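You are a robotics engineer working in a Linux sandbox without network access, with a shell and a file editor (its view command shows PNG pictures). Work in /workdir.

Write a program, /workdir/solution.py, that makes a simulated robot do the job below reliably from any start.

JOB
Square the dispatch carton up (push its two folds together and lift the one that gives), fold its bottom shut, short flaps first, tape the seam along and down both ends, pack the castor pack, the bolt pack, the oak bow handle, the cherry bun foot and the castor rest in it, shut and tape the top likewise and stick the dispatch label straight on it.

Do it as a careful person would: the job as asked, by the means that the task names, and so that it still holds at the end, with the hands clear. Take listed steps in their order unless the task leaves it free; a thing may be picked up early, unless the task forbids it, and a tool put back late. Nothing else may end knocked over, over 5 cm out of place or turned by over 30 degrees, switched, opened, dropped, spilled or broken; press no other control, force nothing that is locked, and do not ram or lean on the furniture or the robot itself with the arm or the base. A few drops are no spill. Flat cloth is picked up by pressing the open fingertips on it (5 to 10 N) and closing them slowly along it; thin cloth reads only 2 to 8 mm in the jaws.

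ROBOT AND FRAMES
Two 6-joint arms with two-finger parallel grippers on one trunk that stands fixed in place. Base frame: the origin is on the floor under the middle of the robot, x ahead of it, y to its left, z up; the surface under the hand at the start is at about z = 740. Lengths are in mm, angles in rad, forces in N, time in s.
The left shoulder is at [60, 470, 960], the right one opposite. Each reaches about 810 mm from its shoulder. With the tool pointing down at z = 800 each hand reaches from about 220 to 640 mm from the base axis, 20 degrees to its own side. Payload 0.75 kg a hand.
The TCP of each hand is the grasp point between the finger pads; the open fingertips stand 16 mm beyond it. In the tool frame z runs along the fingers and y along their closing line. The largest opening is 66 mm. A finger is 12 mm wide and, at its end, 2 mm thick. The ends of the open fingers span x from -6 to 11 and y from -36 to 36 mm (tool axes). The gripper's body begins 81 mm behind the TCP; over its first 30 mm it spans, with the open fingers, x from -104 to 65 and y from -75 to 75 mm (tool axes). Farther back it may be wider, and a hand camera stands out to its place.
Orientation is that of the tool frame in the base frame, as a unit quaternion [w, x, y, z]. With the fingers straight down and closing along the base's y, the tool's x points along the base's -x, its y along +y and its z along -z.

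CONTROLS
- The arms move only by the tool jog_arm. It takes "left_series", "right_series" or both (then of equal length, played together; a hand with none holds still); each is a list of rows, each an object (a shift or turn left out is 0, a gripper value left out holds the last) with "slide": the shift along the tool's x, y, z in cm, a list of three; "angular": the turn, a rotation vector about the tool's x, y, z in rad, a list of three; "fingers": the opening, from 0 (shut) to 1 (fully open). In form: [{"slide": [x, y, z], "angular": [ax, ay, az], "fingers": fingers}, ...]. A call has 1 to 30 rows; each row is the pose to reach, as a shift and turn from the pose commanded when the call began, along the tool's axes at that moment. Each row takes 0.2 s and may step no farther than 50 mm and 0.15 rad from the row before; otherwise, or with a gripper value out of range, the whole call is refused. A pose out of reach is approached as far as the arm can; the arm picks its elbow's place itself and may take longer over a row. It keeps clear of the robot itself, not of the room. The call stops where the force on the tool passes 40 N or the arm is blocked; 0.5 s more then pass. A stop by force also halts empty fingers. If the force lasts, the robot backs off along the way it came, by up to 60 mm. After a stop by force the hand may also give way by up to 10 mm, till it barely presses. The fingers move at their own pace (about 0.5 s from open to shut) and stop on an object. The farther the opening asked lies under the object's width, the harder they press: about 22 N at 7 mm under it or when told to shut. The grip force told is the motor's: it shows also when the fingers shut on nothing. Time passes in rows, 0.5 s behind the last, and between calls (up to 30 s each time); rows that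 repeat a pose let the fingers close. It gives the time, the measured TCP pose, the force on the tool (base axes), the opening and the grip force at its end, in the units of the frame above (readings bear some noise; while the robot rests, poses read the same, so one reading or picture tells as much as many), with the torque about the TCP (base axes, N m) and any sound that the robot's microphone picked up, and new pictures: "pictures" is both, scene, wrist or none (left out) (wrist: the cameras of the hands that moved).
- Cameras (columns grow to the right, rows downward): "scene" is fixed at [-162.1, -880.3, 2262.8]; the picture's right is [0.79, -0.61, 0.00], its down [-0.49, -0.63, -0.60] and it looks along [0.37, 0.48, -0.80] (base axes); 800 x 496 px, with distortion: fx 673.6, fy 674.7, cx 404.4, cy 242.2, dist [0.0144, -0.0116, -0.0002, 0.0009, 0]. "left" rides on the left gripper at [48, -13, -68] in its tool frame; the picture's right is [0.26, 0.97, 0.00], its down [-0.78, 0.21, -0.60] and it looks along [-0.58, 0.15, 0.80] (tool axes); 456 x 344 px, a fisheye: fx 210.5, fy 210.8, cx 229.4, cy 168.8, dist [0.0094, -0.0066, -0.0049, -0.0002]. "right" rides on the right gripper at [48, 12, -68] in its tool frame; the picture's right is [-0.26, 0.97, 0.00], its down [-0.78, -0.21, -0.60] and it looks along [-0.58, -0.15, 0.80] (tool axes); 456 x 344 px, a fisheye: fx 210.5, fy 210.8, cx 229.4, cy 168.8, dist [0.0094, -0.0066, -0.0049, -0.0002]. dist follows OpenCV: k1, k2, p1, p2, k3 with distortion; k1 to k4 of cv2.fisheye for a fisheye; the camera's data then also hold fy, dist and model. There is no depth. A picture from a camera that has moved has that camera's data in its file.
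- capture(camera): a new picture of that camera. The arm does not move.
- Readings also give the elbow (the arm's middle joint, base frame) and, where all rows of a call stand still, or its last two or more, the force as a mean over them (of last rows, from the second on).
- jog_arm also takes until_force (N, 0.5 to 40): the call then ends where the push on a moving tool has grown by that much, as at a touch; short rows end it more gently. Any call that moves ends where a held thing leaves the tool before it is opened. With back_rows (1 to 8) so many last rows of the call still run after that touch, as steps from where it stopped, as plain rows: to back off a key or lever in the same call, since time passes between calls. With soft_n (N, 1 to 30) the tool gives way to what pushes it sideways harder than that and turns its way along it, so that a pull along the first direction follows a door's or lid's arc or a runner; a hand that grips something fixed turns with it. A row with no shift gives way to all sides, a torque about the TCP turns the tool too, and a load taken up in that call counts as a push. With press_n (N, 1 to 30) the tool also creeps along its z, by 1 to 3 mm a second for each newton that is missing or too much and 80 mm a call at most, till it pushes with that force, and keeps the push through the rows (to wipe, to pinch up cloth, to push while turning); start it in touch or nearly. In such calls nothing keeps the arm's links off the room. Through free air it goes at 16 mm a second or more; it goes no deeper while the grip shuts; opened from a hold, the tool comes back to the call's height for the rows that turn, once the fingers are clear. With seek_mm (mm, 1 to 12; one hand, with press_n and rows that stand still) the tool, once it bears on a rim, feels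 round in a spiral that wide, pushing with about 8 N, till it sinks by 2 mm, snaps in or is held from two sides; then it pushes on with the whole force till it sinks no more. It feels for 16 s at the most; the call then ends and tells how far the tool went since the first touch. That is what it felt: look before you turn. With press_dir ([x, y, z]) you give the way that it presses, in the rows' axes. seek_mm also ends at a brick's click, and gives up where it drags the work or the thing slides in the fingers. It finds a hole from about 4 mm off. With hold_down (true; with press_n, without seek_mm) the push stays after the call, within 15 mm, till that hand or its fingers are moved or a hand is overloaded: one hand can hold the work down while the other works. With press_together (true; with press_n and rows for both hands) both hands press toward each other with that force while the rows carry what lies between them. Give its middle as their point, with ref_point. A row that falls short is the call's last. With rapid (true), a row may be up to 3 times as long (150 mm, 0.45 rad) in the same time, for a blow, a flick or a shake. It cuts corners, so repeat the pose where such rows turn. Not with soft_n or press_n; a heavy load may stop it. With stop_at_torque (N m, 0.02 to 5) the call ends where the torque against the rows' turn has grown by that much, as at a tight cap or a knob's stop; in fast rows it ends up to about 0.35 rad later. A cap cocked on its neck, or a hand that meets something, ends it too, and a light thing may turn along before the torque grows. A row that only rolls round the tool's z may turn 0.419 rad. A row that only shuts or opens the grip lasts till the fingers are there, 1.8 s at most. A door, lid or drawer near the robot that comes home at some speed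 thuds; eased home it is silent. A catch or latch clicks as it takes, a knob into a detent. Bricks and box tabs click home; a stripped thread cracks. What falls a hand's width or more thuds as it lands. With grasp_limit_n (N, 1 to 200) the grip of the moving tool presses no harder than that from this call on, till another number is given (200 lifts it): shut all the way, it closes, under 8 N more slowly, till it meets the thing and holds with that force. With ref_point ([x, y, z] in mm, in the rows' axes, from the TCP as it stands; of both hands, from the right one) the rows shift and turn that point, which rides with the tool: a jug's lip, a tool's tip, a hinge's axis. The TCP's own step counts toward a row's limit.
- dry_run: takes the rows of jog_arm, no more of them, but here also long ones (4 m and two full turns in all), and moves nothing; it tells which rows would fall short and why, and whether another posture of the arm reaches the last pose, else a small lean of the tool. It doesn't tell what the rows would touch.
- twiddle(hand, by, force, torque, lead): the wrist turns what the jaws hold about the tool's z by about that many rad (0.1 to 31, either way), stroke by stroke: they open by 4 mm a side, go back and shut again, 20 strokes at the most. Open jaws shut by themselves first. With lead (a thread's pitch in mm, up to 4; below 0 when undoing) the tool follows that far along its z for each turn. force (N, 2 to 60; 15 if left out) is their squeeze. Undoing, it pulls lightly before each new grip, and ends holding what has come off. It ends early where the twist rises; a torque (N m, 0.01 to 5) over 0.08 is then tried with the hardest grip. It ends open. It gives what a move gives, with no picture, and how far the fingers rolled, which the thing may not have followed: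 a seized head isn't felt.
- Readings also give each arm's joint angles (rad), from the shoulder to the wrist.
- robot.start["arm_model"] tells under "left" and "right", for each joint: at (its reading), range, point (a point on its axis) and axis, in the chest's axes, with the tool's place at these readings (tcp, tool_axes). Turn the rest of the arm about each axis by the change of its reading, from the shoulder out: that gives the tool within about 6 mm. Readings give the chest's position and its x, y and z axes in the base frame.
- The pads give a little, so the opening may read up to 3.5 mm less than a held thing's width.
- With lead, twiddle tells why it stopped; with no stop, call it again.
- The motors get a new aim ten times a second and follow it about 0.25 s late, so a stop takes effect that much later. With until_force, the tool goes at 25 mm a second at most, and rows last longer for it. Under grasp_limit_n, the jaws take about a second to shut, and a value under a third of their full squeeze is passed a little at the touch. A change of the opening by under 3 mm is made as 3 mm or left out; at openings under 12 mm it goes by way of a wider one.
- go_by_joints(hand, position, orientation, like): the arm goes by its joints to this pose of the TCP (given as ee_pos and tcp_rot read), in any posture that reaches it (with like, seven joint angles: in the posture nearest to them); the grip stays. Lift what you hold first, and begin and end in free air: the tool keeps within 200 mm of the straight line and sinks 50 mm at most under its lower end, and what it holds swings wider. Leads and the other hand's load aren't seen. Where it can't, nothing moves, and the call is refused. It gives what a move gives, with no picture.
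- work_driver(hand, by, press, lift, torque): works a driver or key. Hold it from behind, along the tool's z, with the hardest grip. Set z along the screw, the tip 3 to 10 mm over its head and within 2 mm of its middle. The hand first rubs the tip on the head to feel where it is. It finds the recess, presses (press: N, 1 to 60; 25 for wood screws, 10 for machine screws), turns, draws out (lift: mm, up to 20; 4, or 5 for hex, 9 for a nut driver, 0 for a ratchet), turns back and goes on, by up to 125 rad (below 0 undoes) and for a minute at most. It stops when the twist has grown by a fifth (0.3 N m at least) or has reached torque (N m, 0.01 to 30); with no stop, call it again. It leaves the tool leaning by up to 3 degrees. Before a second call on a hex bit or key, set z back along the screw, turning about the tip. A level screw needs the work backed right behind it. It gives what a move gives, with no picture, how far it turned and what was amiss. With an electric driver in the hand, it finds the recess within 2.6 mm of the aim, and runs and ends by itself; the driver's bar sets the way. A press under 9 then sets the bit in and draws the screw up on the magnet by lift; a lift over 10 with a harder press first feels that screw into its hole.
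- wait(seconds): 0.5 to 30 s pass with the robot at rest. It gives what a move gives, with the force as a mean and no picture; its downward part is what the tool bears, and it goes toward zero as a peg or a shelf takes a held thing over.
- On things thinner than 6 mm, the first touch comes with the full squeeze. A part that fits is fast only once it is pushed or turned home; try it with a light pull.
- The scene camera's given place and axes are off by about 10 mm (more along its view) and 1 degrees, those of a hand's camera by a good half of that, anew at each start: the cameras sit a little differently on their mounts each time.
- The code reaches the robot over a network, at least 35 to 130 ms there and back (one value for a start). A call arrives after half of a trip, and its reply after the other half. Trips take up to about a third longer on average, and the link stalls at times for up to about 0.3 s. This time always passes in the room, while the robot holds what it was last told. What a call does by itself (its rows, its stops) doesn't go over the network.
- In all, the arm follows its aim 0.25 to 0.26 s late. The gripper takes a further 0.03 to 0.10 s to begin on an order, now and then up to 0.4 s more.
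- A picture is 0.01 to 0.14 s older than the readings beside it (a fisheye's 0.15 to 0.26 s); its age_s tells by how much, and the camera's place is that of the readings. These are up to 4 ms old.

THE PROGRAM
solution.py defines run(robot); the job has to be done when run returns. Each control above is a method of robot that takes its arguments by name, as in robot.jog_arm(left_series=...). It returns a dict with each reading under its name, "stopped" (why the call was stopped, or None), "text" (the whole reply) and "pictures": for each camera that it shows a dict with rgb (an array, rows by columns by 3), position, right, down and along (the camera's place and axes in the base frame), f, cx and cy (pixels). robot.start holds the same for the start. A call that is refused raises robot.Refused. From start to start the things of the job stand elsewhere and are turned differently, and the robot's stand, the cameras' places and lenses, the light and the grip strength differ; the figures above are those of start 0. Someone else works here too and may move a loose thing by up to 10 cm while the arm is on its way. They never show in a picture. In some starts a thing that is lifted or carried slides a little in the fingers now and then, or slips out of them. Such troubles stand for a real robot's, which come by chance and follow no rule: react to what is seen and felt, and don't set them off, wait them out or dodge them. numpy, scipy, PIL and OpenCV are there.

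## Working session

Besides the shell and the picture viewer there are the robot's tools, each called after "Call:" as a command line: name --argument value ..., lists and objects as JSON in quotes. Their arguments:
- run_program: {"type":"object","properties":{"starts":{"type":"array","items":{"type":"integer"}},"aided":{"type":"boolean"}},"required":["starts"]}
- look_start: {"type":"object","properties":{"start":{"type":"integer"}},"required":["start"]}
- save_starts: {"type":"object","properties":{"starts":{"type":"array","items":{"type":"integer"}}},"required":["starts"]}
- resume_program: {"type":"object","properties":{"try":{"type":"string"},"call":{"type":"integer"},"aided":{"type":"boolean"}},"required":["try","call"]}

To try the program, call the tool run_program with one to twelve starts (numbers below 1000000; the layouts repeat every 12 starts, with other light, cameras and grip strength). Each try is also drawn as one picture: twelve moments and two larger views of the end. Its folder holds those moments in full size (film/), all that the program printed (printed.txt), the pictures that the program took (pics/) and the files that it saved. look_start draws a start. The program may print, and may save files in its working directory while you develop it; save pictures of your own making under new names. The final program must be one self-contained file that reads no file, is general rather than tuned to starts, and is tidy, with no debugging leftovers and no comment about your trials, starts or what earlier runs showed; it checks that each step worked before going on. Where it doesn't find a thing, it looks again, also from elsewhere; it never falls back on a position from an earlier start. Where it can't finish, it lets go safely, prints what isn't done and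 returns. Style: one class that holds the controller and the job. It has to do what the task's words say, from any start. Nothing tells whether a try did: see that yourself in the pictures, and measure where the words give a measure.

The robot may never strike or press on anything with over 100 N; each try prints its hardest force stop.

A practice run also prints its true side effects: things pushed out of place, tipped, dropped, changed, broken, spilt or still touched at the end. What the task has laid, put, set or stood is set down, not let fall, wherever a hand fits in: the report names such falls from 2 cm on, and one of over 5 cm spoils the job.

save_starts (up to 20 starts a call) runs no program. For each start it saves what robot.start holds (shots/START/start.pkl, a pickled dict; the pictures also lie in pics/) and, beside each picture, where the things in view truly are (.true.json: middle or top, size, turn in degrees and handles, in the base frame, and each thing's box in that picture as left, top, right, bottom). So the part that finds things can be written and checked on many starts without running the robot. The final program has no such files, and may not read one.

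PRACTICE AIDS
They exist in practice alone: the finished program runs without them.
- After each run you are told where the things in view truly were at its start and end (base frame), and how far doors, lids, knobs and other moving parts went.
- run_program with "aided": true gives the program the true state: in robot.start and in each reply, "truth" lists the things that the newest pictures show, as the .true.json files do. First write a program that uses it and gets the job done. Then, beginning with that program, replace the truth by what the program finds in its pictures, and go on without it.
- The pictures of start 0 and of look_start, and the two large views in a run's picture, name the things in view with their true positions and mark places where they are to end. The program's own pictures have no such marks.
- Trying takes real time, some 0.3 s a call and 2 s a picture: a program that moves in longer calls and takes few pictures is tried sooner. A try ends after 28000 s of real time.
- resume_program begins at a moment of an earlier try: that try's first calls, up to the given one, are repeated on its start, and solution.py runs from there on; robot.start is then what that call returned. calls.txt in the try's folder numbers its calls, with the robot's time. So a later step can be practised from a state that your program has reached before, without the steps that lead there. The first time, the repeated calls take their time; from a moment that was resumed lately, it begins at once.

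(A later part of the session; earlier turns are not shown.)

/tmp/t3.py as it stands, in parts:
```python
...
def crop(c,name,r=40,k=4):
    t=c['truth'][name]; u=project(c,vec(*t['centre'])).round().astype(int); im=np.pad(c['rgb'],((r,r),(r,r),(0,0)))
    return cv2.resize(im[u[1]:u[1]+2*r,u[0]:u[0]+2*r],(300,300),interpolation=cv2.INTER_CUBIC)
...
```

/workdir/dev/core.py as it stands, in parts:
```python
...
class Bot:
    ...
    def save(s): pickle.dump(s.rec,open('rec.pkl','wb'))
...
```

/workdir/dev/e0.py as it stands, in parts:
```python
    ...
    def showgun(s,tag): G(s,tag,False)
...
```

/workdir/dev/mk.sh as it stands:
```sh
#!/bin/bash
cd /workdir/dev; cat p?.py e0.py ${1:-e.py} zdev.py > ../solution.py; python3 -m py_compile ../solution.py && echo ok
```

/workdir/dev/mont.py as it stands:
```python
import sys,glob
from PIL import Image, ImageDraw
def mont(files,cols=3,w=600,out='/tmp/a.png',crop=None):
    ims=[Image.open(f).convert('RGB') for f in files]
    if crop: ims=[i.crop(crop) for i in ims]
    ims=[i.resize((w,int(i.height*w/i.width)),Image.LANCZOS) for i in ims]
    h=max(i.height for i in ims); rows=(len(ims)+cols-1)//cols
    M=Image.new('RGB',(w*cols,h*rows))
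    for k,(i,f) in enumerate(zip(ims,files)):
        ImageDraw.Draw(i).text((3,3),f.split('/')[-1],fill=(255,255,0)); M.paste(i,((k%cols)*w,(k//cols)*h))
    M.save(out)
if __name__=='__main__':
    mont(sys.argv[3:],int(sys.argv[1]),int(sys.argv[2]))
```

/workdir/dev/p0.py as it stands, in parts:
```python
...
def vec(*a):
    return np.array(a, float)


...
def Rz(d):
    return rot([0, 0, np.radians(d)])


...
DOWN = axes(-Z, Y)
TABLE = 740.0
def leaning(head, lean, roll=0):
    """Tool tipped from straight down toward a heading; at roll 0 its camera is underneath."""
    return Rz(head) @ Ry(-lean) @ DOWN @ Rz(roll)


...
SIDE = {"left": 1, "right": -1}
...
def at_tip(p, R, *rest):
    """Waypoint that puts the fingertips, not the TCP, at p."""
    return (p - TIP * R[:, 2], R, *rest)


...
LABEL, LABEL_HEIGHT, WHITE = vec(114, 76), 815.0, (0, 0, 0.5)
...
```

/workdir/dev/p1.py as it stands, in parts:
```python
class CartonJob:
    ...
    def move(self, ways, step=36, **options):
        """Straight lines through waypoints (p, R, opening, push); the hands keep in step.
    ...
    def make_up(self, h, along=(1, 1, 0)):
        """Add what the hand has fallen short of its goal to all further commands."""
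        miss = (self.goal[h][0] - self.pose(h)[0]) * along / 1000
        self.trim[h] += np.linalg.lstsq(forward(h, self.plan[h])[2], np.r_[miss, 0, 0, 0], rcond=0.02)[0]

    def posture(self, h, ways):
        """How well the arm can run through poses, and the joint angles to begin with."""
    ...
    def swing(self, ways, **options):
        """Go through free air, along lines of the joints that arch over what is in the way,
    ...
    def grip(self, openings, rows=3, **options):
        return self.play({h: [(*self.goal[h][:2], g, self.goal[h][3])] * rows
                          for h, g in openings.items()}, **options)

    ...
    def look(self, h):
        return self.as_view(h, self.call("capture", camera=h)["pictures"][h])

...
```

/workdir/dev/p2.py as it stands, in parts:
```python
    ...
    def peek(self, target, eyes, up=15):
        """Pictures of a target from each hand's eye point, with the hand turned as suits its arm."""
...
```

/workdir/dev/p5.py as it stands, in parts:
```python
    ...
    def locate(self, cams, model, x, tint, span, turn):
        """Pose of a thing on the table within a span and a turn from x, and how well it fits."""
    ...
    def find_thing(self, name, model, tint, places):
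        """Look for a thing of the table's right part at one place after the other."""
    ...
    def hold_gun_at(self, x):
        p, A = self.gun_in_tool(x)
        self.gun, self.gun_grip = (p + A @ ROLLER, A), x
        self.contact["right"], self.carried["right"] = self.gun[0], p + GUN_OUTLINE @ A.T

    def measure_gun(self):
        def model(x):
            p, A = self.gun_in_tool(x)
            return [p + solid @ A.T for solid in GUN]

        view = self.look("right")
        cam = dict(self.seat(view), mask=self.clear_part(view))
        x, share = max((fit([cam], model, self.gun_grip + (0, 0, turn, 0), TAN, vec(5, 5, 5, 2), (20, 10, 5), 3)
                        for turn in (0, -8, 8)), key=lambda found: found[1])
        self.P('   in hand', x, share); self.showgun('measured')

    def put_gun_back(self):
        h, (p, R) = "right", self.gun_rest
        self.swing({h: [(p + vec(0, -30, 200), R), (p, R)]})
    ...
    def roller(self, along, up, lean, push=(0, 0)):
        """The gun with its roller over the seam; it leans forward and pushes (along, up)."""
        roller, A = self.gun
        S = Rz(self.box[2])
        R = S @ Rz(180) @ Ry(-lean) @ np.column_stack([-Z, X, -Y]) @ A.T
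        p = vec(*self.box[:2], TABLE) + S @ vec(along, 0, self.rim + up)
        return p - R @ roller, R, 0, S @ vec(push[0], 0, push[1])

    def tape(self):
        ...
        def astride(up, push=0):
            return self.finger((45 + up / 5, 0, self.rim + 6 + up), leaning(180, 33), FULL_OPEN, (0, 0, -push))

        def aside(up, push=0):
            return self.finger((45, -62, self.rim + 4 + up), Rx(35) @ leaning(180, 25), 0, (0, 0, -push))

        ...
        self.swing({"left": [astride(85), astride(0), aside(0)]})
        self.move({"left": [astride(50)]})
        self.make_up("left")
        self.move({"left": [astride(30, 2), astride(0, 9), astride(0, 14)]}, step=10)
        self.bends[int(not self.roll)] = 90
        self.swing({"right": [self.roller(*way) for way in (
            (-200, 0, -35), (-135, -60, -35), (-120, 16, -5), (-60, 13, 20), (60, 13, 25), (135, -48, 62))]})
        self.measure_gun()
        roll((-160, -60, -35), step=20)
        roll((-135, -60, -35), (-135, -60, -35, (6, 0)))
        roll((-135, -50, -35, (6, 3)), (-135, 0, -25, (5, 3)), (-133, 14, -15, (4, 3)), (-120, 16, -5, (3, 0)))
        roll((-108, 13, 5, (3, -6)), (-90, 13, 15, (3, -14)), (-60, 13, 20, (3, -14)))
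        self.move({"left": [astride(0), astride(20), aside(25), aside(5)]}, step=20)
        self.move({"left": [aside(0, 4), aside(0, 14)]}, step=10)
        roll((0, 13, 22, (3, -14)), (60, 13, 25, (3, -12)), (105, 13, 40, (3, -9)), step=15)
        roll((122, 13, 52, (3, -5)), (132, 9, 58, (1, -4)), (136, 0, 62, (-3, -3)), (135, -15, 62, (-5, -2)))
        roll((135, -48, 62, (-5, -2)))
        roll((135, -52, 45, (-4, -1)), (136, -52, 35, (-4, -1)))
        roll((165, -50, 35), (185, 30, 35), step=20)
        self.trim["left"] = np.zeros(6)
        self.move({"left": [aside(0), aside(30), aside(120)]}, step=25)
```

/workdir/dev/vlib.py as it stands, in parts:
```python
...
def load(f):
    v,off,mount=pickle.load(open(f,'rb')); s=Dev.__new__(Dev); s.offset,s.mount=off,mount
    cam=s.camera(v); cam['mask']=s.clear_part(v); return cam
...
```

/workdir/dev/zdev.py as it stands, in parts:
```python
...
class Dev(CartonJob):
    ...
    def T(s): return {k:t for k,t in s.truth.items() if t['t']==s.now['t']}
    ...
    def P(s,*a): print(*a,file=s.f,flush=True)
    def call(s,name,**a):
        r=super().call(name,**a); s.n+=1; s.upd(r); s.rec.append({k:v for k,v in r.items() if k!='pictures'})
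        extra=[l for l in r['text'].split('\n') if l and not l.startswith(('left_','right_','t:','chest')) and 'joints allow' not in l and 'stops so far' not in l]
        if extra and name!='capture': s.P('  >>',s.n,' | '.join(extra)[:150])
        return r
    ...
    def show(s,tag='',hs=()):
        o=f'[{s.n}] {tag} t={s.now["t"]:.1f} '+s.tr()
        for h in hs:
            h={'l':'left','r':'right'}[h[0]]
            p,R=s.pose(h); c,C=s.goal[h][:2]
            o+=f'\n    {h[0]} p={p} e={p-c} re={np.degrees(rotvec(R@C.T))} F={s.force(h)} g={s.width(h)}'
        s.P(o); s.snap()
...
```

```bash
cd /workdir && dev/lg
```

```text
resumed 316 0.4
318 start g56 tw0.8 true [-50 3 11] model [-52 -1 10] F [-2.3 0.9 11.4]
 >> 319 heard: rip, rip
319 (60, 13, 25, (2, -12)) g56 tw0.9 true [71 5 11] model [67 2 9] F [-1.5 0.9 5.6]
 >> 320 heard: rip
320 (95, 13, 35, (2, -9)) g56 tw0.8 true [109 6 12] model [104 2 8] F [-2.1 2.1 1.2]
321 (110, 13, 45, (2, -6)) g56 tw0.1 true [131 10 3] model [125 6 1] F [-2.1 3.7 -4.2]
322 (122, 12, 52, (2, -5)) g57 tw-0.0 true [141 11 3] model [134 5 2] F [-3.7 2.7 -4.2]
323 (132, 8, 58, (1, -4)) g57 tw0.0 true [146 9 3] model [139 2 1] F [-2.7 2.4 -3.5]
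324 (136, 0, 62, (-2, -4)) g57 tw-0.0 true [136 7 -4] model [129 -1 -6] F [-3 3.7 -3.7]
 >> 325 heard: rip
325 (135, -8, 62, (-8, -2)) g56 tw-1.8 true [135 3 -11] model [126 -3 -8] F [6 0.4 -2 ]
 >> 326 heard: rip
326 (135, -28, 62, (-8, -2)) g57 tw-1.9 true [135 5 -30] model [125 -2 -27] F [4.1 1.5 -2.2]
 >> 327 heard: rip, snap, rip
327 (135, -50, 62, (-8, -2)) g56 tw-1.8 true [135 4 -53] model [125 -1 -50] F [5.5 -0.2 -2.8]
328 (135, -52, 52, (-6, -1)) g56 tw-2.6 true [135 3 -59] model [122 -0 -55] F [7.8 -3.3 -6.5]
329 (135, -52, 45, (-6, -1)) g56 tw-2.7 true [136 2 -59] model [122 -0 -56] F [6.4 -3.3 -4.8]
 >> 330 heard: snap
330 (135, -52, 40, (-6, -1)) g56 tw-2.4 true [136 3 -59] model [123 -0 -56] F [6.1 -3.1 -5.2]
331 (135, -52, 35, (-6, -1)) g55 tw-2.5 true [139 1 -58] model [125 -1 -56] F [6 -3 -5.2]
332 (185, 60, 35) g56 tw-2.8 true [197 5 59] model [183 1 60] F [-0.9 1 -5.9]
real 51 s, sim 648 s
```

```bash
cd /workdir && cat > dev/end.py <<'E'
import sys,glob
from PIL import Image
import subprocess
d=sys.argv[1] if len(sys.argv)>1 else subprocess.check_output('/workdir/dev/L').decode().strip()
a=Image.open(sorted(glob.glob(d+'/film/*'))[-1]); w,h=a.size
c=a.crop((int(w*.42),int(h*.2),int(w*.72),int(h*.6))); c.resize((600,int(600*c.height/c.width)),Image.LANCZOS).save('/tmp/a.png')
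E
python3 dev/end.py
```

```text
(no output)
```

View /tmp/a.png

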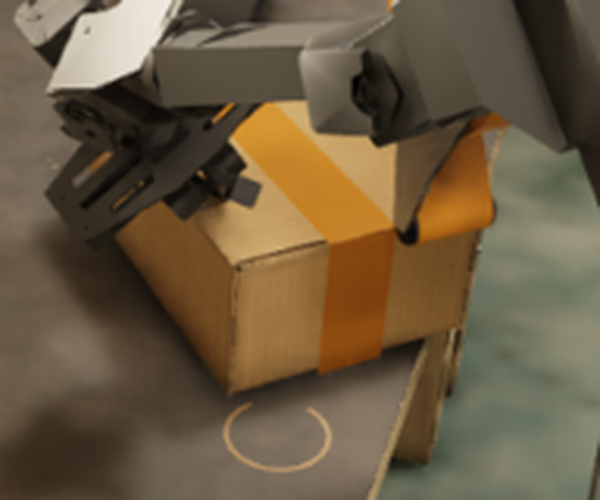

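```bash
cd /workdir && ls runs | tr '\n' ' ' | cut -c1-1500; ls runs/027*/pics | head -30; ls runs/027*/film
```

```text
002_start9 003_start10 004_start10 005_start10 006_start10 007_start6 008_start6 009_start10 010_start6 011_start10 011_start6 012_start0 012_start1 012_start2 012_start3 012_start4 012_start5 013_start1 013_start3 013_start4 013_start6 014_start10 014_start3 015_start10 015_start3 016_start10 017_start10 018_start10 019_start10 020_start3 021_start10 022_start3 023_start10 024_start3 025_start10 026_start3 027_start10 028_start3 029_start3 030_start3 031_start3 032_start3 033_start1 033_start2 033_start6 033_start7 034_start3 035_start6 036_start6 037_start6 038_start6 039_start6 040_start6 041_start6 042_start6 043_start6 044_start6 045_start6 046_start6 047_start6 048_start6 049_start6 050_start6 051_start6 052_start6 053_start6 054_start6 055_start6 056_start6 057_start6 058_start6 059_start6 060_start6 061_start6 062_start6 063_start6 064_start6 
049_scene.json
049_scene.png
052_left.json
052_left.png
057_left.json
057_left.png
061_left.json
061_left.png
063_left.json
063_left.png
00_17s.png
01_23s.png
02_28s.png
03_28s.png
04_33s.png
05_39s.png
06_45s.png
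07_46s.png
08_51s.png
09_51s.png
10_58s.png
11_61s.png
```

```bash
cd /workdir && python3 -c "
from PIL import Image
a=Image.open('runs/027_start10/pics/061_left.png'); b=Image.open('runs/027_start10/pics/063_left.png'); c=Image.open('runs/062_start6/film/11_661s.png').crop((50,50,290,260)).resize((800,700),Image.LANCZOS)
M=Image.new('RGB',(1256,700)); M.paste(a,(0,0)); M.paste(b,(0,350)); M.paste(c,(456,0)); M.save('/tmp/a.png')"
```

```text
(no output)
```

View /tmp/a.png

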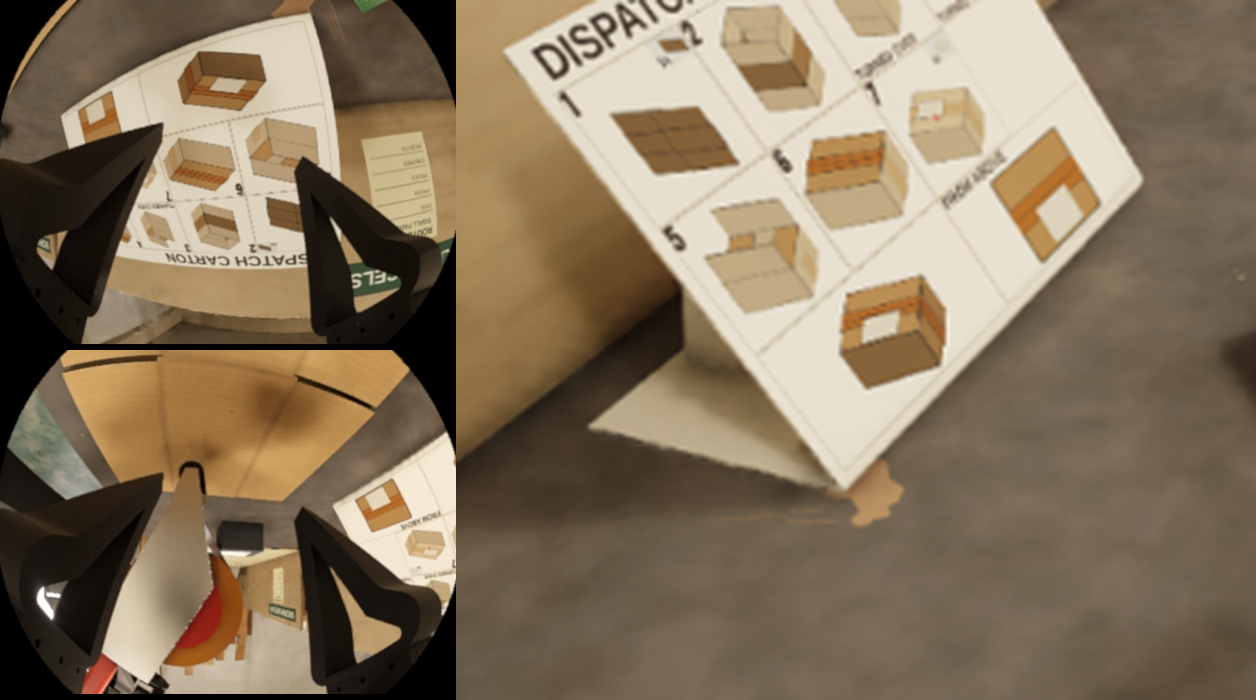

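```bash
cd /workdir && cat > dev/e.py <<'E'
def exp(s):
    S=Rz(s.box[2]); c=vec(*s.box[:2],TABLE)
    s.peek(c+S@vec(-123,0,60),{'right':c+S@vec(-270,0,190)},20)
    s.swing({'right':[(vec(400,-300,1050),DOWN)]})
    for h,t,e in (('left',vec(800,10,810),vec(690,40,900)),('right',vec(800,-140,810),vec(690,-160,900)),('left',vec(840,-10,880),vec(720,30,950))):
        s.peek(t,{h:e},25); s.swing({h:[(vec(400,300*SIDE[h],1050),DOWN)]})
E
sh dev/mk.sh && python3 dev/mock.py runs/062_start6 334
```

```text
ok
Traceback run:1418 exp:1334 peek:811 swing:628 Trouble('the left hand cannot reach [768.  19. 880.]')
real 0 s, sim 674 s
```

```bash
cd /workdir && cat > dev/e.py <<'E'
def exp(s):
    S=Rz(s.box[2]); c=vec(*s.box[:2],TABLE)
    s.peek(c+S@vec(-123,0,60),{'right':c+S@vec(-270,0,190)},20)
    s.swing({'right':[(vec(400,-300,1050),DOWN)]})
    for h,t,e in (('right',vec(790,0,800),vec(650,-70,900)),('right',vec(840,-40,880),vec(680,-110,950))):
        s.peek(t,{h:e},15)
E
sh dev/mk.sh && python3 dev/mock.py runs/062_start6 334; cat /tmp/mock/log.txt
```

```text
ok
Traceback run:1418 exp:1334 peek:811 swing:628 Trouble('the right hand cannot reach [715. -57. 847.]')
real 0 s, sim 674 s

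resumed 334 0.0
  mock 335 r:[8, 51, 58, -132, -89, -53] m16
  mock 338 r:[27, 4, 87, 0, 89, 27] m37
Traceback run:1418 exp:1334 peek:811 swing:628 Trouble('the right hand cannot reach [715. -57. 847.]')
real 0 s, sim 674 s
```

```bash
cd /workdir && cat > dev/e.py <<'E'
def exp(s):
    S=Rz(s.box[2]); c=vec(*s.box[:2],TABLE)
    s.peek(c+S@vec(-123,0,60),{'right':c+S@vec(-270,0,190)},20)
    s.swing({'right':[(vec(400,-300,1050),DOWN)]})
    for h,t,e in (('right',vec(790,0,800),vec(630,-90,920)),('right',vec(840,-40,880),vec(660,-130,960))):
        s.peek(t,{h:e},15)
E
sh dev/mk.sh && python3 dev/mock.py runs/062_start6 334; cat /tmp/mock/log.txt
```

```text
ok
real 0 s, sim 678 s
resumed 334 0.0
  mock 335 r:[8, 51, 58, -132, -89, -53] m16
  mock 338 r:[27, 4, 87, 0, 89, 27] m37
  mock 339 r:[26, 62, 50, 86, 22, 18] m8
  mock 341 r:[21, 62, 43, 89, 26, 4] m8
real 0 s, sim 678 s
```

Call:
resume_program --try "062_start6" --call 334 --aided true

```text
start 6: the program ran to its end; ended at 679 s after 8 calls; force stops 0; side effects: none; picture: runs/065_start6/film.png
truly, at the start (base frame, mm): dispatch carton middle [490.0, 40.0, 742.0], turned -90.0 degrees; castor pack middle [709.0, 243.0, 757.0], turned -111.0 degrees; dispatch carton inside top [445.0, 40.0, 828.0], turned -90.0 degrees; bolt pack middle [554.0, 308.0, 755.0], turned 55.0 degrees; oak bow handle middle [440.0, 267.0, 755.0], turned -149.0 degrees; cherry bun foot middle [407.0, 397.0, 759.0], turned -148.0 degrees; castor rest middle [327.0, 278.0, 749.0], turned -41.0 degrees; dispatch label middle [575.0, -490.0, 815.0], turned -90.0 degrees; dispatch carton back bottom flap middle [396.0, -130.0, 752.0], turned to 0.0 degrees (shut 90.0, open 0.0); dispatch carton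 front bottom flap middle [396.0, 40.0, 742.0], turned to 0.0 degrees (shut 90.0, open 0.0); dispatch carton left bottom flap middle [400.0, 75.0, 749.0], turned to 0.0 degrees (shut 90.0, open 0.0); dispatch carton back wall middle [490.0, -130.0, 752.0], turned to 178.0 degrees (shut 90.0, open 0.0); dispatch carton left wall middle [490.0, 75.0, 749.0], turned to 2.0 degrees (shut 90.0, open 0.0); dispatch carton left top flap middle [580.0, 75.0, 749.0], turned to 0.0 degrees (shut 90.0, open 0.0); dispatch carton back top flap middle [584.0, -130.0, 752.0], turned to 0.0 degrees (shut 90.0, open 0.0); dispatch carton front top flap middle [584.0, 40.0, 742.0], turned to 0.0 degrees (shut 90.0, open 0.0)
truly, at the end (base frame, mm): dispatch carton middle [489.0, -28.0, 792.0], turned -46.0 degrees; dispatch label middle [575.0, -490.0, 815.0], turned -90.0 degrees; dispatch carton left top flap middle [373.0, -31.0, 839.0], turned to 90.0 degrees (shut 90.0, open 0.0); leaflet middle [849.0, -50.0, 873.0], turned -90.0 degrees; dispatch carton front top flap middle [458.0, -58.0, 843.0], turned to 90.3 degrees (shut 90.0, open 0.0); dispatch carton left wall middle [343.0, 0.0, 792.0], turned to 89.7 degrees (shut 90.0, open 0.0); dispatch carton back top flap middle [395.0, -119.0, 843.0], turned to 90.2 degrees (shut 90.0, open 0.0); dispatch carton right wall middle [511.0, -177.0, 792.0], turned to 89.7 degrees (shut 90.0, open 0.0); dispatch carton back wall middle [364.0, -148.0, 792.0], turned to 90.3 degrees (shut 90.0, open 0.0); red tape gun middle [503.0, -354.0, 769.0], turned -2.0 degrees; label feeder middle [601.0, -490.0, 777.0], turned -90.0 degrees
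truly, parts that move: dispatch carton back bottom flap turns from 90 (shut) to 0 (open) degrees: 0 at the start, 0 to 0 on the way, 0 at the end; dispatch carton front bottom flap turns from 90 (shut) to 0 (open) degrees: 0 at the start, 0 to 0 on the way, 0 at the end; dispatch carton left bottom flap turns from 90 (shut) to 0 (open) degrees: 0 at the start, 0 to 0 on the way, 0 at the end; dispatch carton back wall turns from 90 (shut) to 0 (open) degrees: 178 at the start, 90.3 to 178 on the way, 90.3 at the end; dispatch carton left wall turns from 90 (shut) to 0 (open) degrees: 2 at the start, 2 to 89.7 on the way, 89.7 at the end; dispatch carton left top flap turns from 90 (shut) to 0 (open) degrees: 0 at the start, 0 to 90.1 on the way, 90 at the end; dispatch carton back top flap turns from 90 (shut) to 0 (open) degrees: 0 at the start, 0 to 90.3 on the way, 90.2 at the end; dispatch carton front top flap turns from 90 (shut) to 0 (open) degrees: 0 at the start, 0 to 90.3 on the way, 90.3 at the end
```

```bash
cd /workdir && d=$(dev/L); dev/lg; ls $d/pics/*.png; python3 dev/mont.py 3 640 $(ls $d/pics/*.png | tail -3)
```

```text
resumed 334 0.8
real 25 s, sim 679 s
/workdir/runs/065_start6/pics/397_right.png
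/workdir/runs/065_start6/pics/399_right.png
/workdir/runs/065_start6/pics/403_right.png
/workdir/runs/065_start6/pics/405_right.png
```

View /tmp/a.png

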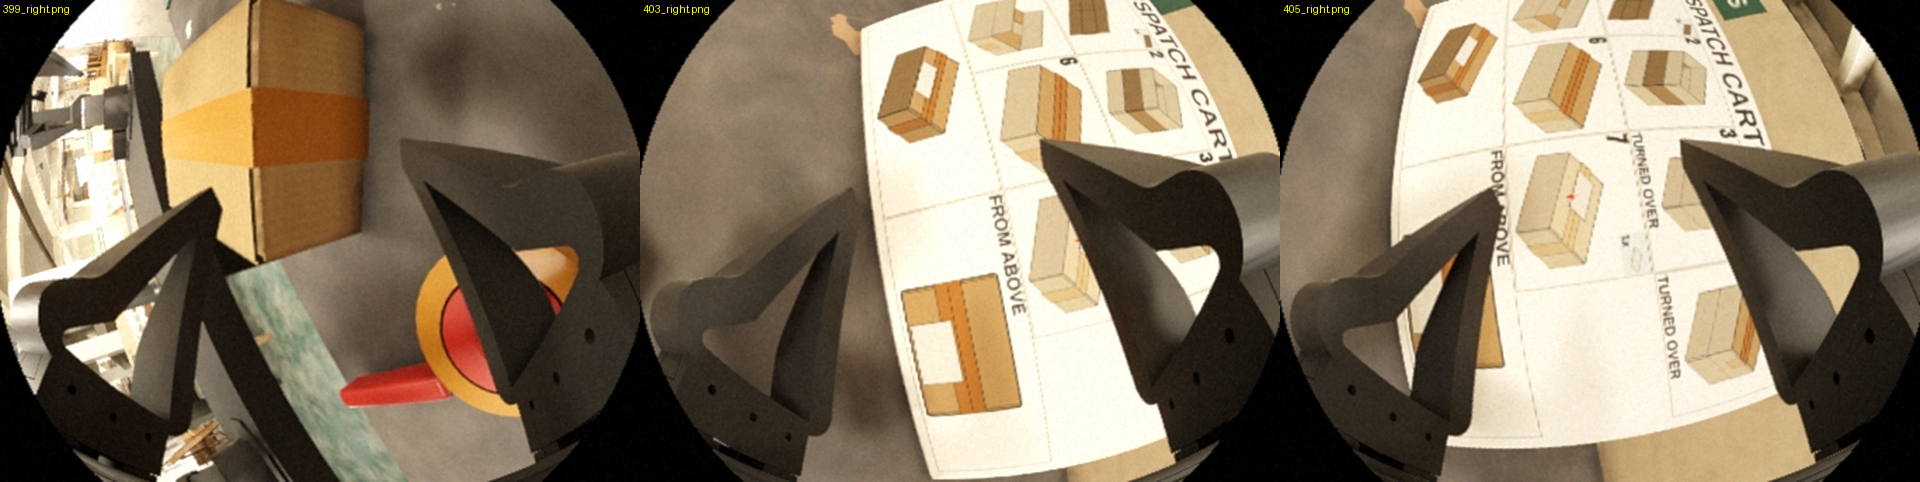

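```bash
cd /workdir && python3 -c "
from PIL import Image
a=Image.open('runs/065_start6/pics/403_right.png'); b=Image.open('runs/065_start6/pics/405_right.png')
f=lambda im,box:im.crop(box).rotate(90,expand=True).resize((400,400),Image.BICUBIC)
M=Image.new('RGB',(1600,400))
for k,(im,box) in enumerate(((a,(158,26,238,106)),(b,(155,22,235,102)),(b,(150,100,250,200)),(a,(175,188,290,303)))): M.paste(f(im,box),(400*k,0))
M.save('/tmp/a.png')"
```

```text
(no output)
```

View /tmp/a.png

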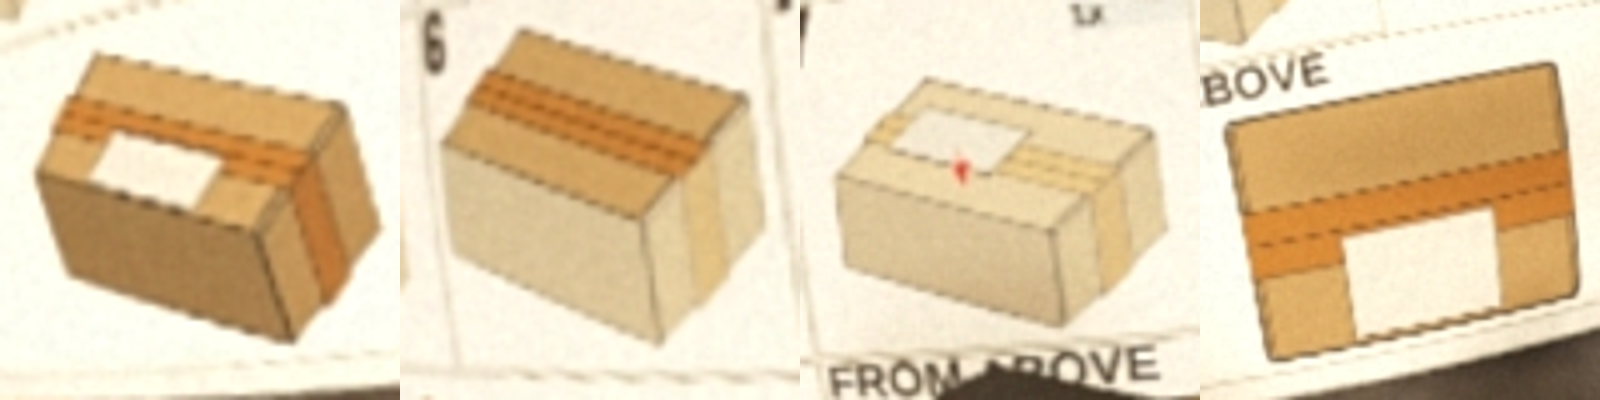

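```bash
cd /workdir; cat > dev/e.py <<'E'
def exp(s):
    def roll(*ways, step=10):
        s.move({"right": [s.roller(*way) for way in ways]}, step=step); s.showgun(ways[-1])
    for z in range(-8,-70,-6): roll((135,z,62,(-8,-2)))
    roll((135,-68,38,(-6,-1)))
    roll((165, -50, 35), (185, 60, 35), step=20)
E
sh dev/mk.sh && python3 dev/mock.py runs/064_start6 324
```

```text
ok
real 0 s, sim 651 s
```

Call:
resume_program --try "064_start6" --call 324 --aided true

```text
start 6: the program ran to its end; ended at 652 s after 13 calls; force stops 0; side effects: spares carton front top is still touched; spares gun is still touched; picture: runs/066_start6/film.png
truly, at the start (base frame, mm): dispatch carton middle [490.0, 40.0, 742.0], turned -90.0 degrees; castor pack middle [709.0, 243.0, 757.0], turned -111.0 degrees; dispatch carton inside top [445.0, 40.0, 828.0], turned -90.0 degrees; bolt pack middle [554.0, 308.0, 755.0], turned 55.0 degrees; oak bow handle middle [440.0, 267.0, 755.0], turned -149.0 degrees; cherry bun foot middle [407.0, 397.0, 759.0], turned -148.0 degrees; castor rest middle [327.0, 278.0, 749.0], turned -41.0 degrees; dispatch label middle [575.0, -490.0, 815.0], turned -90.0 degrees; dispatch carton back bottom flap middle [396.0, -130.0, 752.0], turned to 0.0 degrees (shut 90.0, open 0.0); dispatch carton front bottom flap middle [396.0, 40.0, 742.0], turned to 0.0 degrees (shut 90.0, open 0.0); dispatch carton left bottom flap middle [400.0, 75.0, 749.0], turned to 0.0 degrees (shut 90.0, open 0.0); dispatch carton back wall middle [490.0, -130.0, 752.0], turned to 178.0 degrees (shut 90.0, open 0.0); dispatch carton left wall middle [490.0, 75.0, 749.0], turned to 2.0 degrees (shut 90.0, open 0.0); dispatch carton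 left top flap middle [580.0, 75.0, 749.0], turned to 0.0 degrees (shut 90.0, open 0.0); dispatch carton back top flap middle [584.0, -130.0, 752.0], turned to 0.0 degrees (shut 90.0, open 0.0); dispatch carton front top flap middle [584.0, 40.0, 742.0], turned to 0.0 degrees (shut 90.0, open 0.0)
truly, at the end (base frame, mm): dispatch carton middle [490.0, -28.0, 792.0], turned -46.0 degrees; dispatch label middle [575.0, -490.0, 815.0], turned -90.0 degrees; dispatch carton front top flap middle [458.0, -58.0, 843.0], turned to 90.3 degrees (shut 90.0, open 0.0); red tape gun middle [264.0, 78.0, 1050.0], turned -45.0 degrees; dispatch carton left top flap middle [373.0, -31.0, 839.0], turned to 90.0 degrees (shut 90.0, open 0.0); dispatch carton left wall middle [343.0, 0.0, 792.0], turned to 89.7 degrees (shut 90.0, open 0.0); dispatch carton back top flap middle [396.0, -119.0, 843.0], turned to 90.1 degrees (shut 90.0, open 0.0); dispatch carton back wall middle [365.0, -149.0, 792.0], turned to 90.3 degrees (shut 90.0, open 0.0); dispatch carton right wall middle [511.0, -177.0, 792.0], turned to 89.7 degrees (shut 90.0, open 0.0); leaflet middle [849.0, -50.0, 873.0], turned -90.0 degrees
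truly, parts that move: dispatch carton back bottom flap turns from 90 (shut) to 0 (open) degrees: 0 at the start, 0 to 0 on the way, 0 at the end; dispatch carton front bottom flap turns from 90 (shut) to 0 (open) degrees: 0 at the start, 0 to 0 on the way, 0 at the end; dispatch carton left bottom flap turns from 90 (shut) to 0 (open) degrees: 0 at the start, 0 to 0 on the way, 0 at the end; dispatch carton back wall turns from 90 (shut) to 0 (open) degrees: 178 at the start, 90.3 to 178 on the way, 90.3 at the end; dispatch carton left wall turns from 90 (shut) to 0 (open) degrees: 2 at the start, 2 to 89.7 on the way, 89.7 at the end; dispatch carton left top flap turns from 90 (shut) to 0 (open) degrees: 0 at the start, 0 to 90.1 on the way, 90 at the end; dispatch carton back top flap turns from 90 (shut) to 0 (open) degrees: 0 at the start, 0 to 90.3 on the way, 90.1 at the end; dispatch carton front top flap turns from 90 (shut) to 0 (open) degrees: 0 at the start, 0 to 90.3 on the way, 90.3 at the end
```

```bash
cd /workdir && dev/lg
```

```text
resumed 324 0.4
 >> 325 heard: rip
325 (135, -8, 62, (-8, -2)) g57 tw-1.7 true [135 4 -10] model [126 -2 -7] F [5.6 0.5 -1.8]
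326 (135, -14, 62, (-8, -2)) g57 tw-2.0 true [135 4 -16] model [125 -2 -12] F [4.9 0.5 -2.8]
 >> 327 heard: rip
327 (135, -20, 62, (-8, -2)) g56 tw-2.0 true [136 5 -21] model [125 -2 -18] F [5.4 0.6 -1.7]
328 (135, -26, 62, (-8, -2)) g56 tw-1.6 true [135 3 -27] model [125 -2 -24] F [5.5 0.8 -2.7]
329 (135, -32, 62, (-8, -2)) g56 tw-2.3 true [136 3 -35] model [124 -1 -30] F [5.5 0.9 -1.5]
 >> 330 heard: rip
330 (135, -38, 62, (-8, -2)) g56 tw-2.3 true [136 4 -41] model [125 -1 -37] F [5.7 0.8 -2.5]
331 (135, -44, 62, (-8, -2)) g56 tw-2.5 true [136 4 -48] model [124 -1 -44] F [4.4 0.9 -1.9]
 >> 332 heard: snap, rip
332 (135, -50, 62, (-8, -2)) g56 tw-2.2 true [136 3 -53] model [124 -2 -49] F [5.2 -0.5 -2.8]
333 (135, -56, 62, (-8, -2)) g55 tw-2.9 true [137 1 -61] model [124 -1 -55] F [6.4 -0.6 -3.5]
 >> 334 heard: rip
334 (135, -62, 62, (-8, -2)) g56 tw-2.4 true [135 4 -67] model [123 -1 -62] F [4.7 0.7 -2.5]
335 (135, -68, 62, (-8, -2)) g56 tw-2.5 true [135 4 -71] model [123 -2 -67] F [5.8 0.5 -2.4]
336 (135, -68, 38, (-6, -1)) g55 tw-2.7 true [141 1 -68] model [126 -2 -66] F [5.8 -2.8 -3.4]
 >> 337 heard: snap
337 (185, 60, 35) g55 tw-3.2 true [200 0 59] model [184 -0 61] F [-0.6 1 -6.5]
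real 31 s, sim 652 s
```

```bash
cd /workdir; python3 - <<'E'
p=open('dev/p5.py').read()
a=p.index("        roll((-160, -60, -35), step=20)"); b=p.index("        self.trim[\"left\"] = np.zeros(6)")
p=p[:a]+'''        roll((-160, -56, -35), step=20)
        roll((-135, -54, -35), (-135, -52, -35, (8, 1)))
        roll((-135, -45, -35, (8, 3)), (-135, -6, -25, (7, 3)), (-134, 12, -15, (3, 3)), (-124, 16, -5, (2, -1)))
        roll((-114, 13, 5, (2, -8)), (-95, 13, 15, (2, -14)), (-65, 13, 20, (2, -14)))
        self.move({"left": [astride(0), astride(20), aside(25), aside(5)]}, step=20)
        self.move({"left": [aside(0, 4), aside(0, 15)]}, step=10)
        roll((0, 13, 22, (2, -14)), (60, 13, 25, (2, -13)), (100, 13, 35, (2, -11)), step=15)
        roll((114, 13, 48, (2, -7)), (128, 8, 58, (0, -4)), (135, 0, 62, (-3, -4)), (135, -8, 62, (-9, -2)))
        roll((135, -50, 62, (-9, -2)))
        roll((135, -52, 48, (-7, -1)), (135, -53, 42, (-7, -1)), (136, -55, 36, (-6, -1)))
        roll((165, -50, 35), (185, 30, 35), step=20)
'''+p[b:]
p=p.replace("        self.P('   in hand', x, share); self.showgun('measured')\n","        self.P('   in hand', x, share); self.showgun('measured')\n        if share > 0.5:\n            self.hold_gun_at(x)\n")
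open('dev/p5.py','w').write(p)
E
cat > dev/p7.py <<'E'

    # ------------------------------------------------------------ the label

    def find_label(self):
        spot = self.find_thing("label", label_solids, WHITE, ((540, -500), (660, -460), (420, -530), (560, -390)))
        eye = vec(min(spot[0] - 70, 620), spot[1], 1010)
        cams = self.peek(vec(*spot[:2], LABEL_HEIGHT), {"right": eye}, 18)
        closer, share = self.locate(cams, label_solids, spot, WHITE, 30, 0)
        self.P('   near', closer, share)
        return closer if share > 0.65 else spot

    def take_label(self):
        """Pinch the end that sticks out of the feeder and peel the label off."""
        h, spot = "right", self.find_label()
        ahead = Rz(spot[2]) @ X
        tip = vec(*spot[:2], LABEL_HEIGHT) - (LABEL[0] / 2 - PINCH) * ahead

        def route(roll):
            R = leaning(spot[2], 62, roll)
            return [at_tip(tip + along * ahead + up * Z, R, 30)
                    for along, up in ((-45, 70), (-35, 4), (0, 0), (4, 14), (50, 85), (50, 150))]

        ways = max(map(route, (90, -90)), key=lambda ways: self.posture(h, ways)[0])
        self.swing({h: ways})
        self.move({h: ways[1:2]}, step=20)
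        self.make_up(h, (1, 1, 1))
        self.move({h: ways[2:3]}, step=10); self.look(h); LB(self, 'at')
        self.grip({h: 0}, 4); self.look(h); LB(self, 'shut')
        for way in ways[3:]:
            self.move({h: [way[:2]]}, step=10); LB(self, 'up')
        self.look(h)
        self.trim[h] = np.zeros(6)
E
sed -i 's/^LABEL, LABEL_HEIGHT, WHITE = .*/LABEL, LABEL_HEIGHT, WHITE = vec(114, 76), 815.0, (0, 0, 0.5)\nPINCH = 16.0                        # how far the fingers reach onto the label/' dev/p0.py
cat >> dev/e0.py <<'E'
def LB(s,tag,pic=True):
    if pic: s.call('capture',camera='scene')
    t=s.T().get('label'); s.show(tag,'r'); s.P('    tip',s.tip('right'),'label',t and (t['centre'],t['yaw'],t['tilt'],t['size']))
E
cat > dev/e.py <<'E'
def exp(s):
    s.swing({'left':[(vec(380,260,1020),DOWN)]})
    s.take_label()
E
sh dev/mk.sh && python3 dev/mock.py runs/062_start6 334; grep mock /tmp/mock/log.txt
```

```text
ok
real 0 s, sim 679 s
  mock 335 l:[33, 5, 92, 0, 84, 33] m42
  mock 336 r:[8, 10, 89, -21, 72, -106] m54
  mock 338 r:[10, 16, 97, -27, 53, -78] m54
  mock 340 r:[-5, 7, 144, -8, -34, -86] m34
  mock 341 r:[-5, 24, 142, -5, -48, -88] m36
  mock 342 r:[-4, 27, 135, -5, -44, -88] m43
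  mock 345 r:[-4, 27, 135, -5, -44, -88] m43
  mock 348 r:[-4, 24, 134, -5, -40, -88] m44
  mock 350 r:[-3, 16, 124, -8, -22, -84] m54
  mock 352 r:[-3, 7, 121, -17, -10, -74] m57
```

Call:
resume_program --try "062_start6" --call 334 --aided true

```text
start 6: the program ran to its end; ended at 681 s after 20 calls; force stops 0; side effects: spares label is still touched; picture: runs/067_start6/film.png
truly, at the start (base frame, mm): dispatch carton middle [490.0, 40.0, 742.0], turned -90.0 degrees; castor pack middle [709.0, 243.0, 757.0], turned -111.0 degrees; dispatch carton inside top [445.0, 40.0, 828.0], turned -90.0 degrees; bolt pack middle [554.0, 308.0, 755.0], turned 55.0 degrees; oak bow handle middle [440.0, 267.0, 755.0], turned -149.0 degrees; cherry bun foot middle [407.0, 397.0, 759.0], turned -148.0 degrees; castor rest middle [327.0, 278.0, 749.0], turned -41.0 degrees; dispatch label middle [575.0, -490.0, 815.0], turned -90.0 degrees; dispatch carton back bottom flap middle [396.0, -130.0, 752.0], turned to 0.0 degrees (shut 90.0, open 0.0); dispatch carton front bottom flap middle [396.0, 40.0, 742.0], turned to 0.0 degrees (shut 90.0, open 0.0); dispatch carton left bottom flap middle [400.0, 75.0, 749.0], turned to 0.0 degrees (shut 90.0, open 0.0); dispatch carton back wall middle [490.0, -130.0, 752.0], turned to 178.0 degrees (shut 90.0, open 0.0); dispatch carton left wall middle [490.0, 75.0, 749.0], turned to 2.0 degrees (shut 90.0, open 0.0); dispatch carton left top flap middle [580.0, 75.0, 749.0], turned to 0.0 degrees (shut 90.0, open 0.0); dispatch carton back top flap middle [584.0, -130.0, 752.0], turned to 0.0 degrees (shut 90.0, open 0.0); dispatch carton front top flap middle [584.0, 40.0, 742.0], turned to 0.0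 degrees (shut 90.0, open 0.0)
truly, at the end (base frame, mm): dispatch carton middle [489.0, -28.0, 792.0], turned -46.0 degrees; dispatch label middle [615.0, -492.0, 942.0], turned -92.0 degrees; label feeder middle [601.0, -490.0, 777.0], turned -90.0 degrees; red tape gun middle [503.0, -354.0, 769.0], turned -2.0 degrees; dispatch carton left top flap middle [373.0, -31.0, 839.0], turned to 90.0 degrees (shut 90.0, open 0.0); dispatch carton left wall middle [343.0, 0.0, 792.0], turned to 89.7 degrees (shut 90.0, open 0.0); dispatch carton right wall middle [511.0, -177.0, 792.0], turned to 89.7 degrees (shut 90.0, open 0.0); dispatch carton front top flap middle [458.0, -58.0, 843.0], turned to 90.3 degrees (shut 90.0, open 0.0); dispatch carton right top flap middle [481.0, -145.0, 839.0], turned to 90.0 degrees (shut 90.0, open 0.0); dispatch carton back top flap middle [395.0, -119.0, 843.0], turned to 90.2 degrees (shut 90.0, open 0.0); dispatch carton back wall middle [364.0, -148.0, 792.0], turned to 90.3 degrees (shut 90.0, open 0.0)
truly, parts that move: dispatch carton back bottom flap turns from 90 (shut) to 0 (open) degrees: 0 at the start, 0 to 0 on the way, 0 at the end; dispatch carton front bottom flap turns from 90 (shut) to 0 (open) degrees: 0 at the start, 0 to 0 on the way, 0 at the end; dispatch carton left bottom flap turns from 90 (shut) to 0 (open) degrees: 0 at the start, 0 to 0 on the way, 0 at the end; dispatch carton back wall turns from 90 (shut) to 0 (open) degrees: 178 at the start, 90.3 to 178 on the way, 90.3 at the end; dispatch carton left wall turns from 90 (shut) to 0 (open) degrees: 2 at the start, 2 to 89.7 on the way, 89.7 at the end; dispatch carton left top flap turns from 90 (shut) to 0 (open) degrees: 0 at the start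, 0 to 90 on the way, 90 at the end; dispatch carton back top flap turns from 90 (shut) to 0 (open) degrees: 0 at the start, 0 to 90.2 on the way, 90.2 at the end; dispatch carton front top flap turns from 90 (shut) to 0 (open) degrees: 0 at the start, 0 to 90.3 on the way, 90.3 at the end
```

```bash
cd /workdir && d=$(dev/L); dev/lg; ls $d/pics/*.png | tr '\n' ' ' | sed 's#/workdir/runs/[^/]*/pics/##g'
```

```text
resumed 334 1.0
 find label [578.8 -478.7 1.3] 0.9868421052631579
 near [579.4 -479 1 ] 0.9722222222222222
[344] at t=672.9 C[489, -28, 792] y-46 t90 bat=90 ft=90 lt=90 rt=90 
 r p=[524.4 -479.4 821.7] e=[0.1 0.6 -0.8] re=[0 0.4 -0.4] F=[-2.4 -1.1 1.1] g=29.6
 tip [538.4 -479.3 814.1] label ([575.0, -490.0, 815.0], -90.0, 0, [76.0, 114.0, 0.0])
[347] shut t=674.8 C[489, -28, 792] y-46 t90 bat=90 ft=90 lt=90 
 r p=[529.2 -478.7 831.5] e=[4.9 1.3 8.9] re=[0.3 -1.5 -0.3] F=[-13.5 -0.2 14.4] g=0.0
 tip [543.5 -478.5 824.3] label ([578.0, -491.0, 823.0], -92.0, 0, [76.0, 114.0, 0.0])
[349] up t=676.1 C[489, -28, 792] y-46 t90 bat=90 ft=90 lt=90 
 r p=[529.1 -478.4 837.3] e=[0.9 1.5 0.8] re=[0 -0.1 -0.1] F=[0.9 0.2 -2.3] g=0.0
 tip [543.2 -478.2 829.8] label ([579.0, -490.0, 827.0], -92.0, 8, [76.0, 114.0, 0.0])
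[351] up t=678.6 C[489, -28, 792] y-46 t90 bat=90 ft=90 lt=90 
 r p=[574.4 -478.4 908.2] e=[0.2 0.7 0.7] re=[0.1 0 0.1] F=[-0.3 -0.1 -1.3] g=0.0
 tip [588.5 -478.1 900.7] label ([614.0, -491.0, 876.0], -91.0, 41, [76.0, 114.0, 0.0])
[353] up t=680.8 C[489, -28, 792] y-46 t90 bat=90 ft=90 lt=90 
 r p=[575.2 -478.6 974.1] e=[1 0.5 1.6] re=[0.1 -0 -0.1] F=[0.2 -0.8 -1.3] g=0.0
 tip [589.4 -478.4 966.6] label ([615.0, -492.0, 942.0], -92.0, 41, [76.0, 114.0, 0.0])
real 39 s, sim 681 s
398_right.png 401_right.png 403_right.png 407_right.png 408_scene.png 410_right.png 411_scene.png 413_scene.png 415_scene.png 417_scene.png 418_right.png 
```

```bash
cd /workdir && d=runs/067_start6; python3 -c "
from PIL import Image
d='$d/pics/'
M=Image.new('RGB',(456*4,344+300))
for k,n in enumerate(('403','407','410','418')): M.paste(Image.open(d+n+'_right.png'),(456*k,0))
import json
for k,n in enumerate(('408','411','415','417')):
    M.paste(Image.open(d+n+'_scene.png').crop((560,170,712,270)).resize((456,300),Image.BICUBIC),(456*k,344))
M.save('/tmp/a.png')"; python3 -c "
import json,glob
for f in glob.glob('/workdir/shots/6/pics/*scene*.true.json'):
  print([t for t in json.load(open(f))['things'] if 'label' in t['name']])"
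```

```text
[{'name': 'dispatch label', 'centre': [575.0, -490.0, 815.0], 'size': [76.0, 114.0, 0.0], 'yaw': -90.0, 'tilt': 0, 'foot_top_z': [814.0, 816.0], 'box': [403, 59, 455, 79]}]
```

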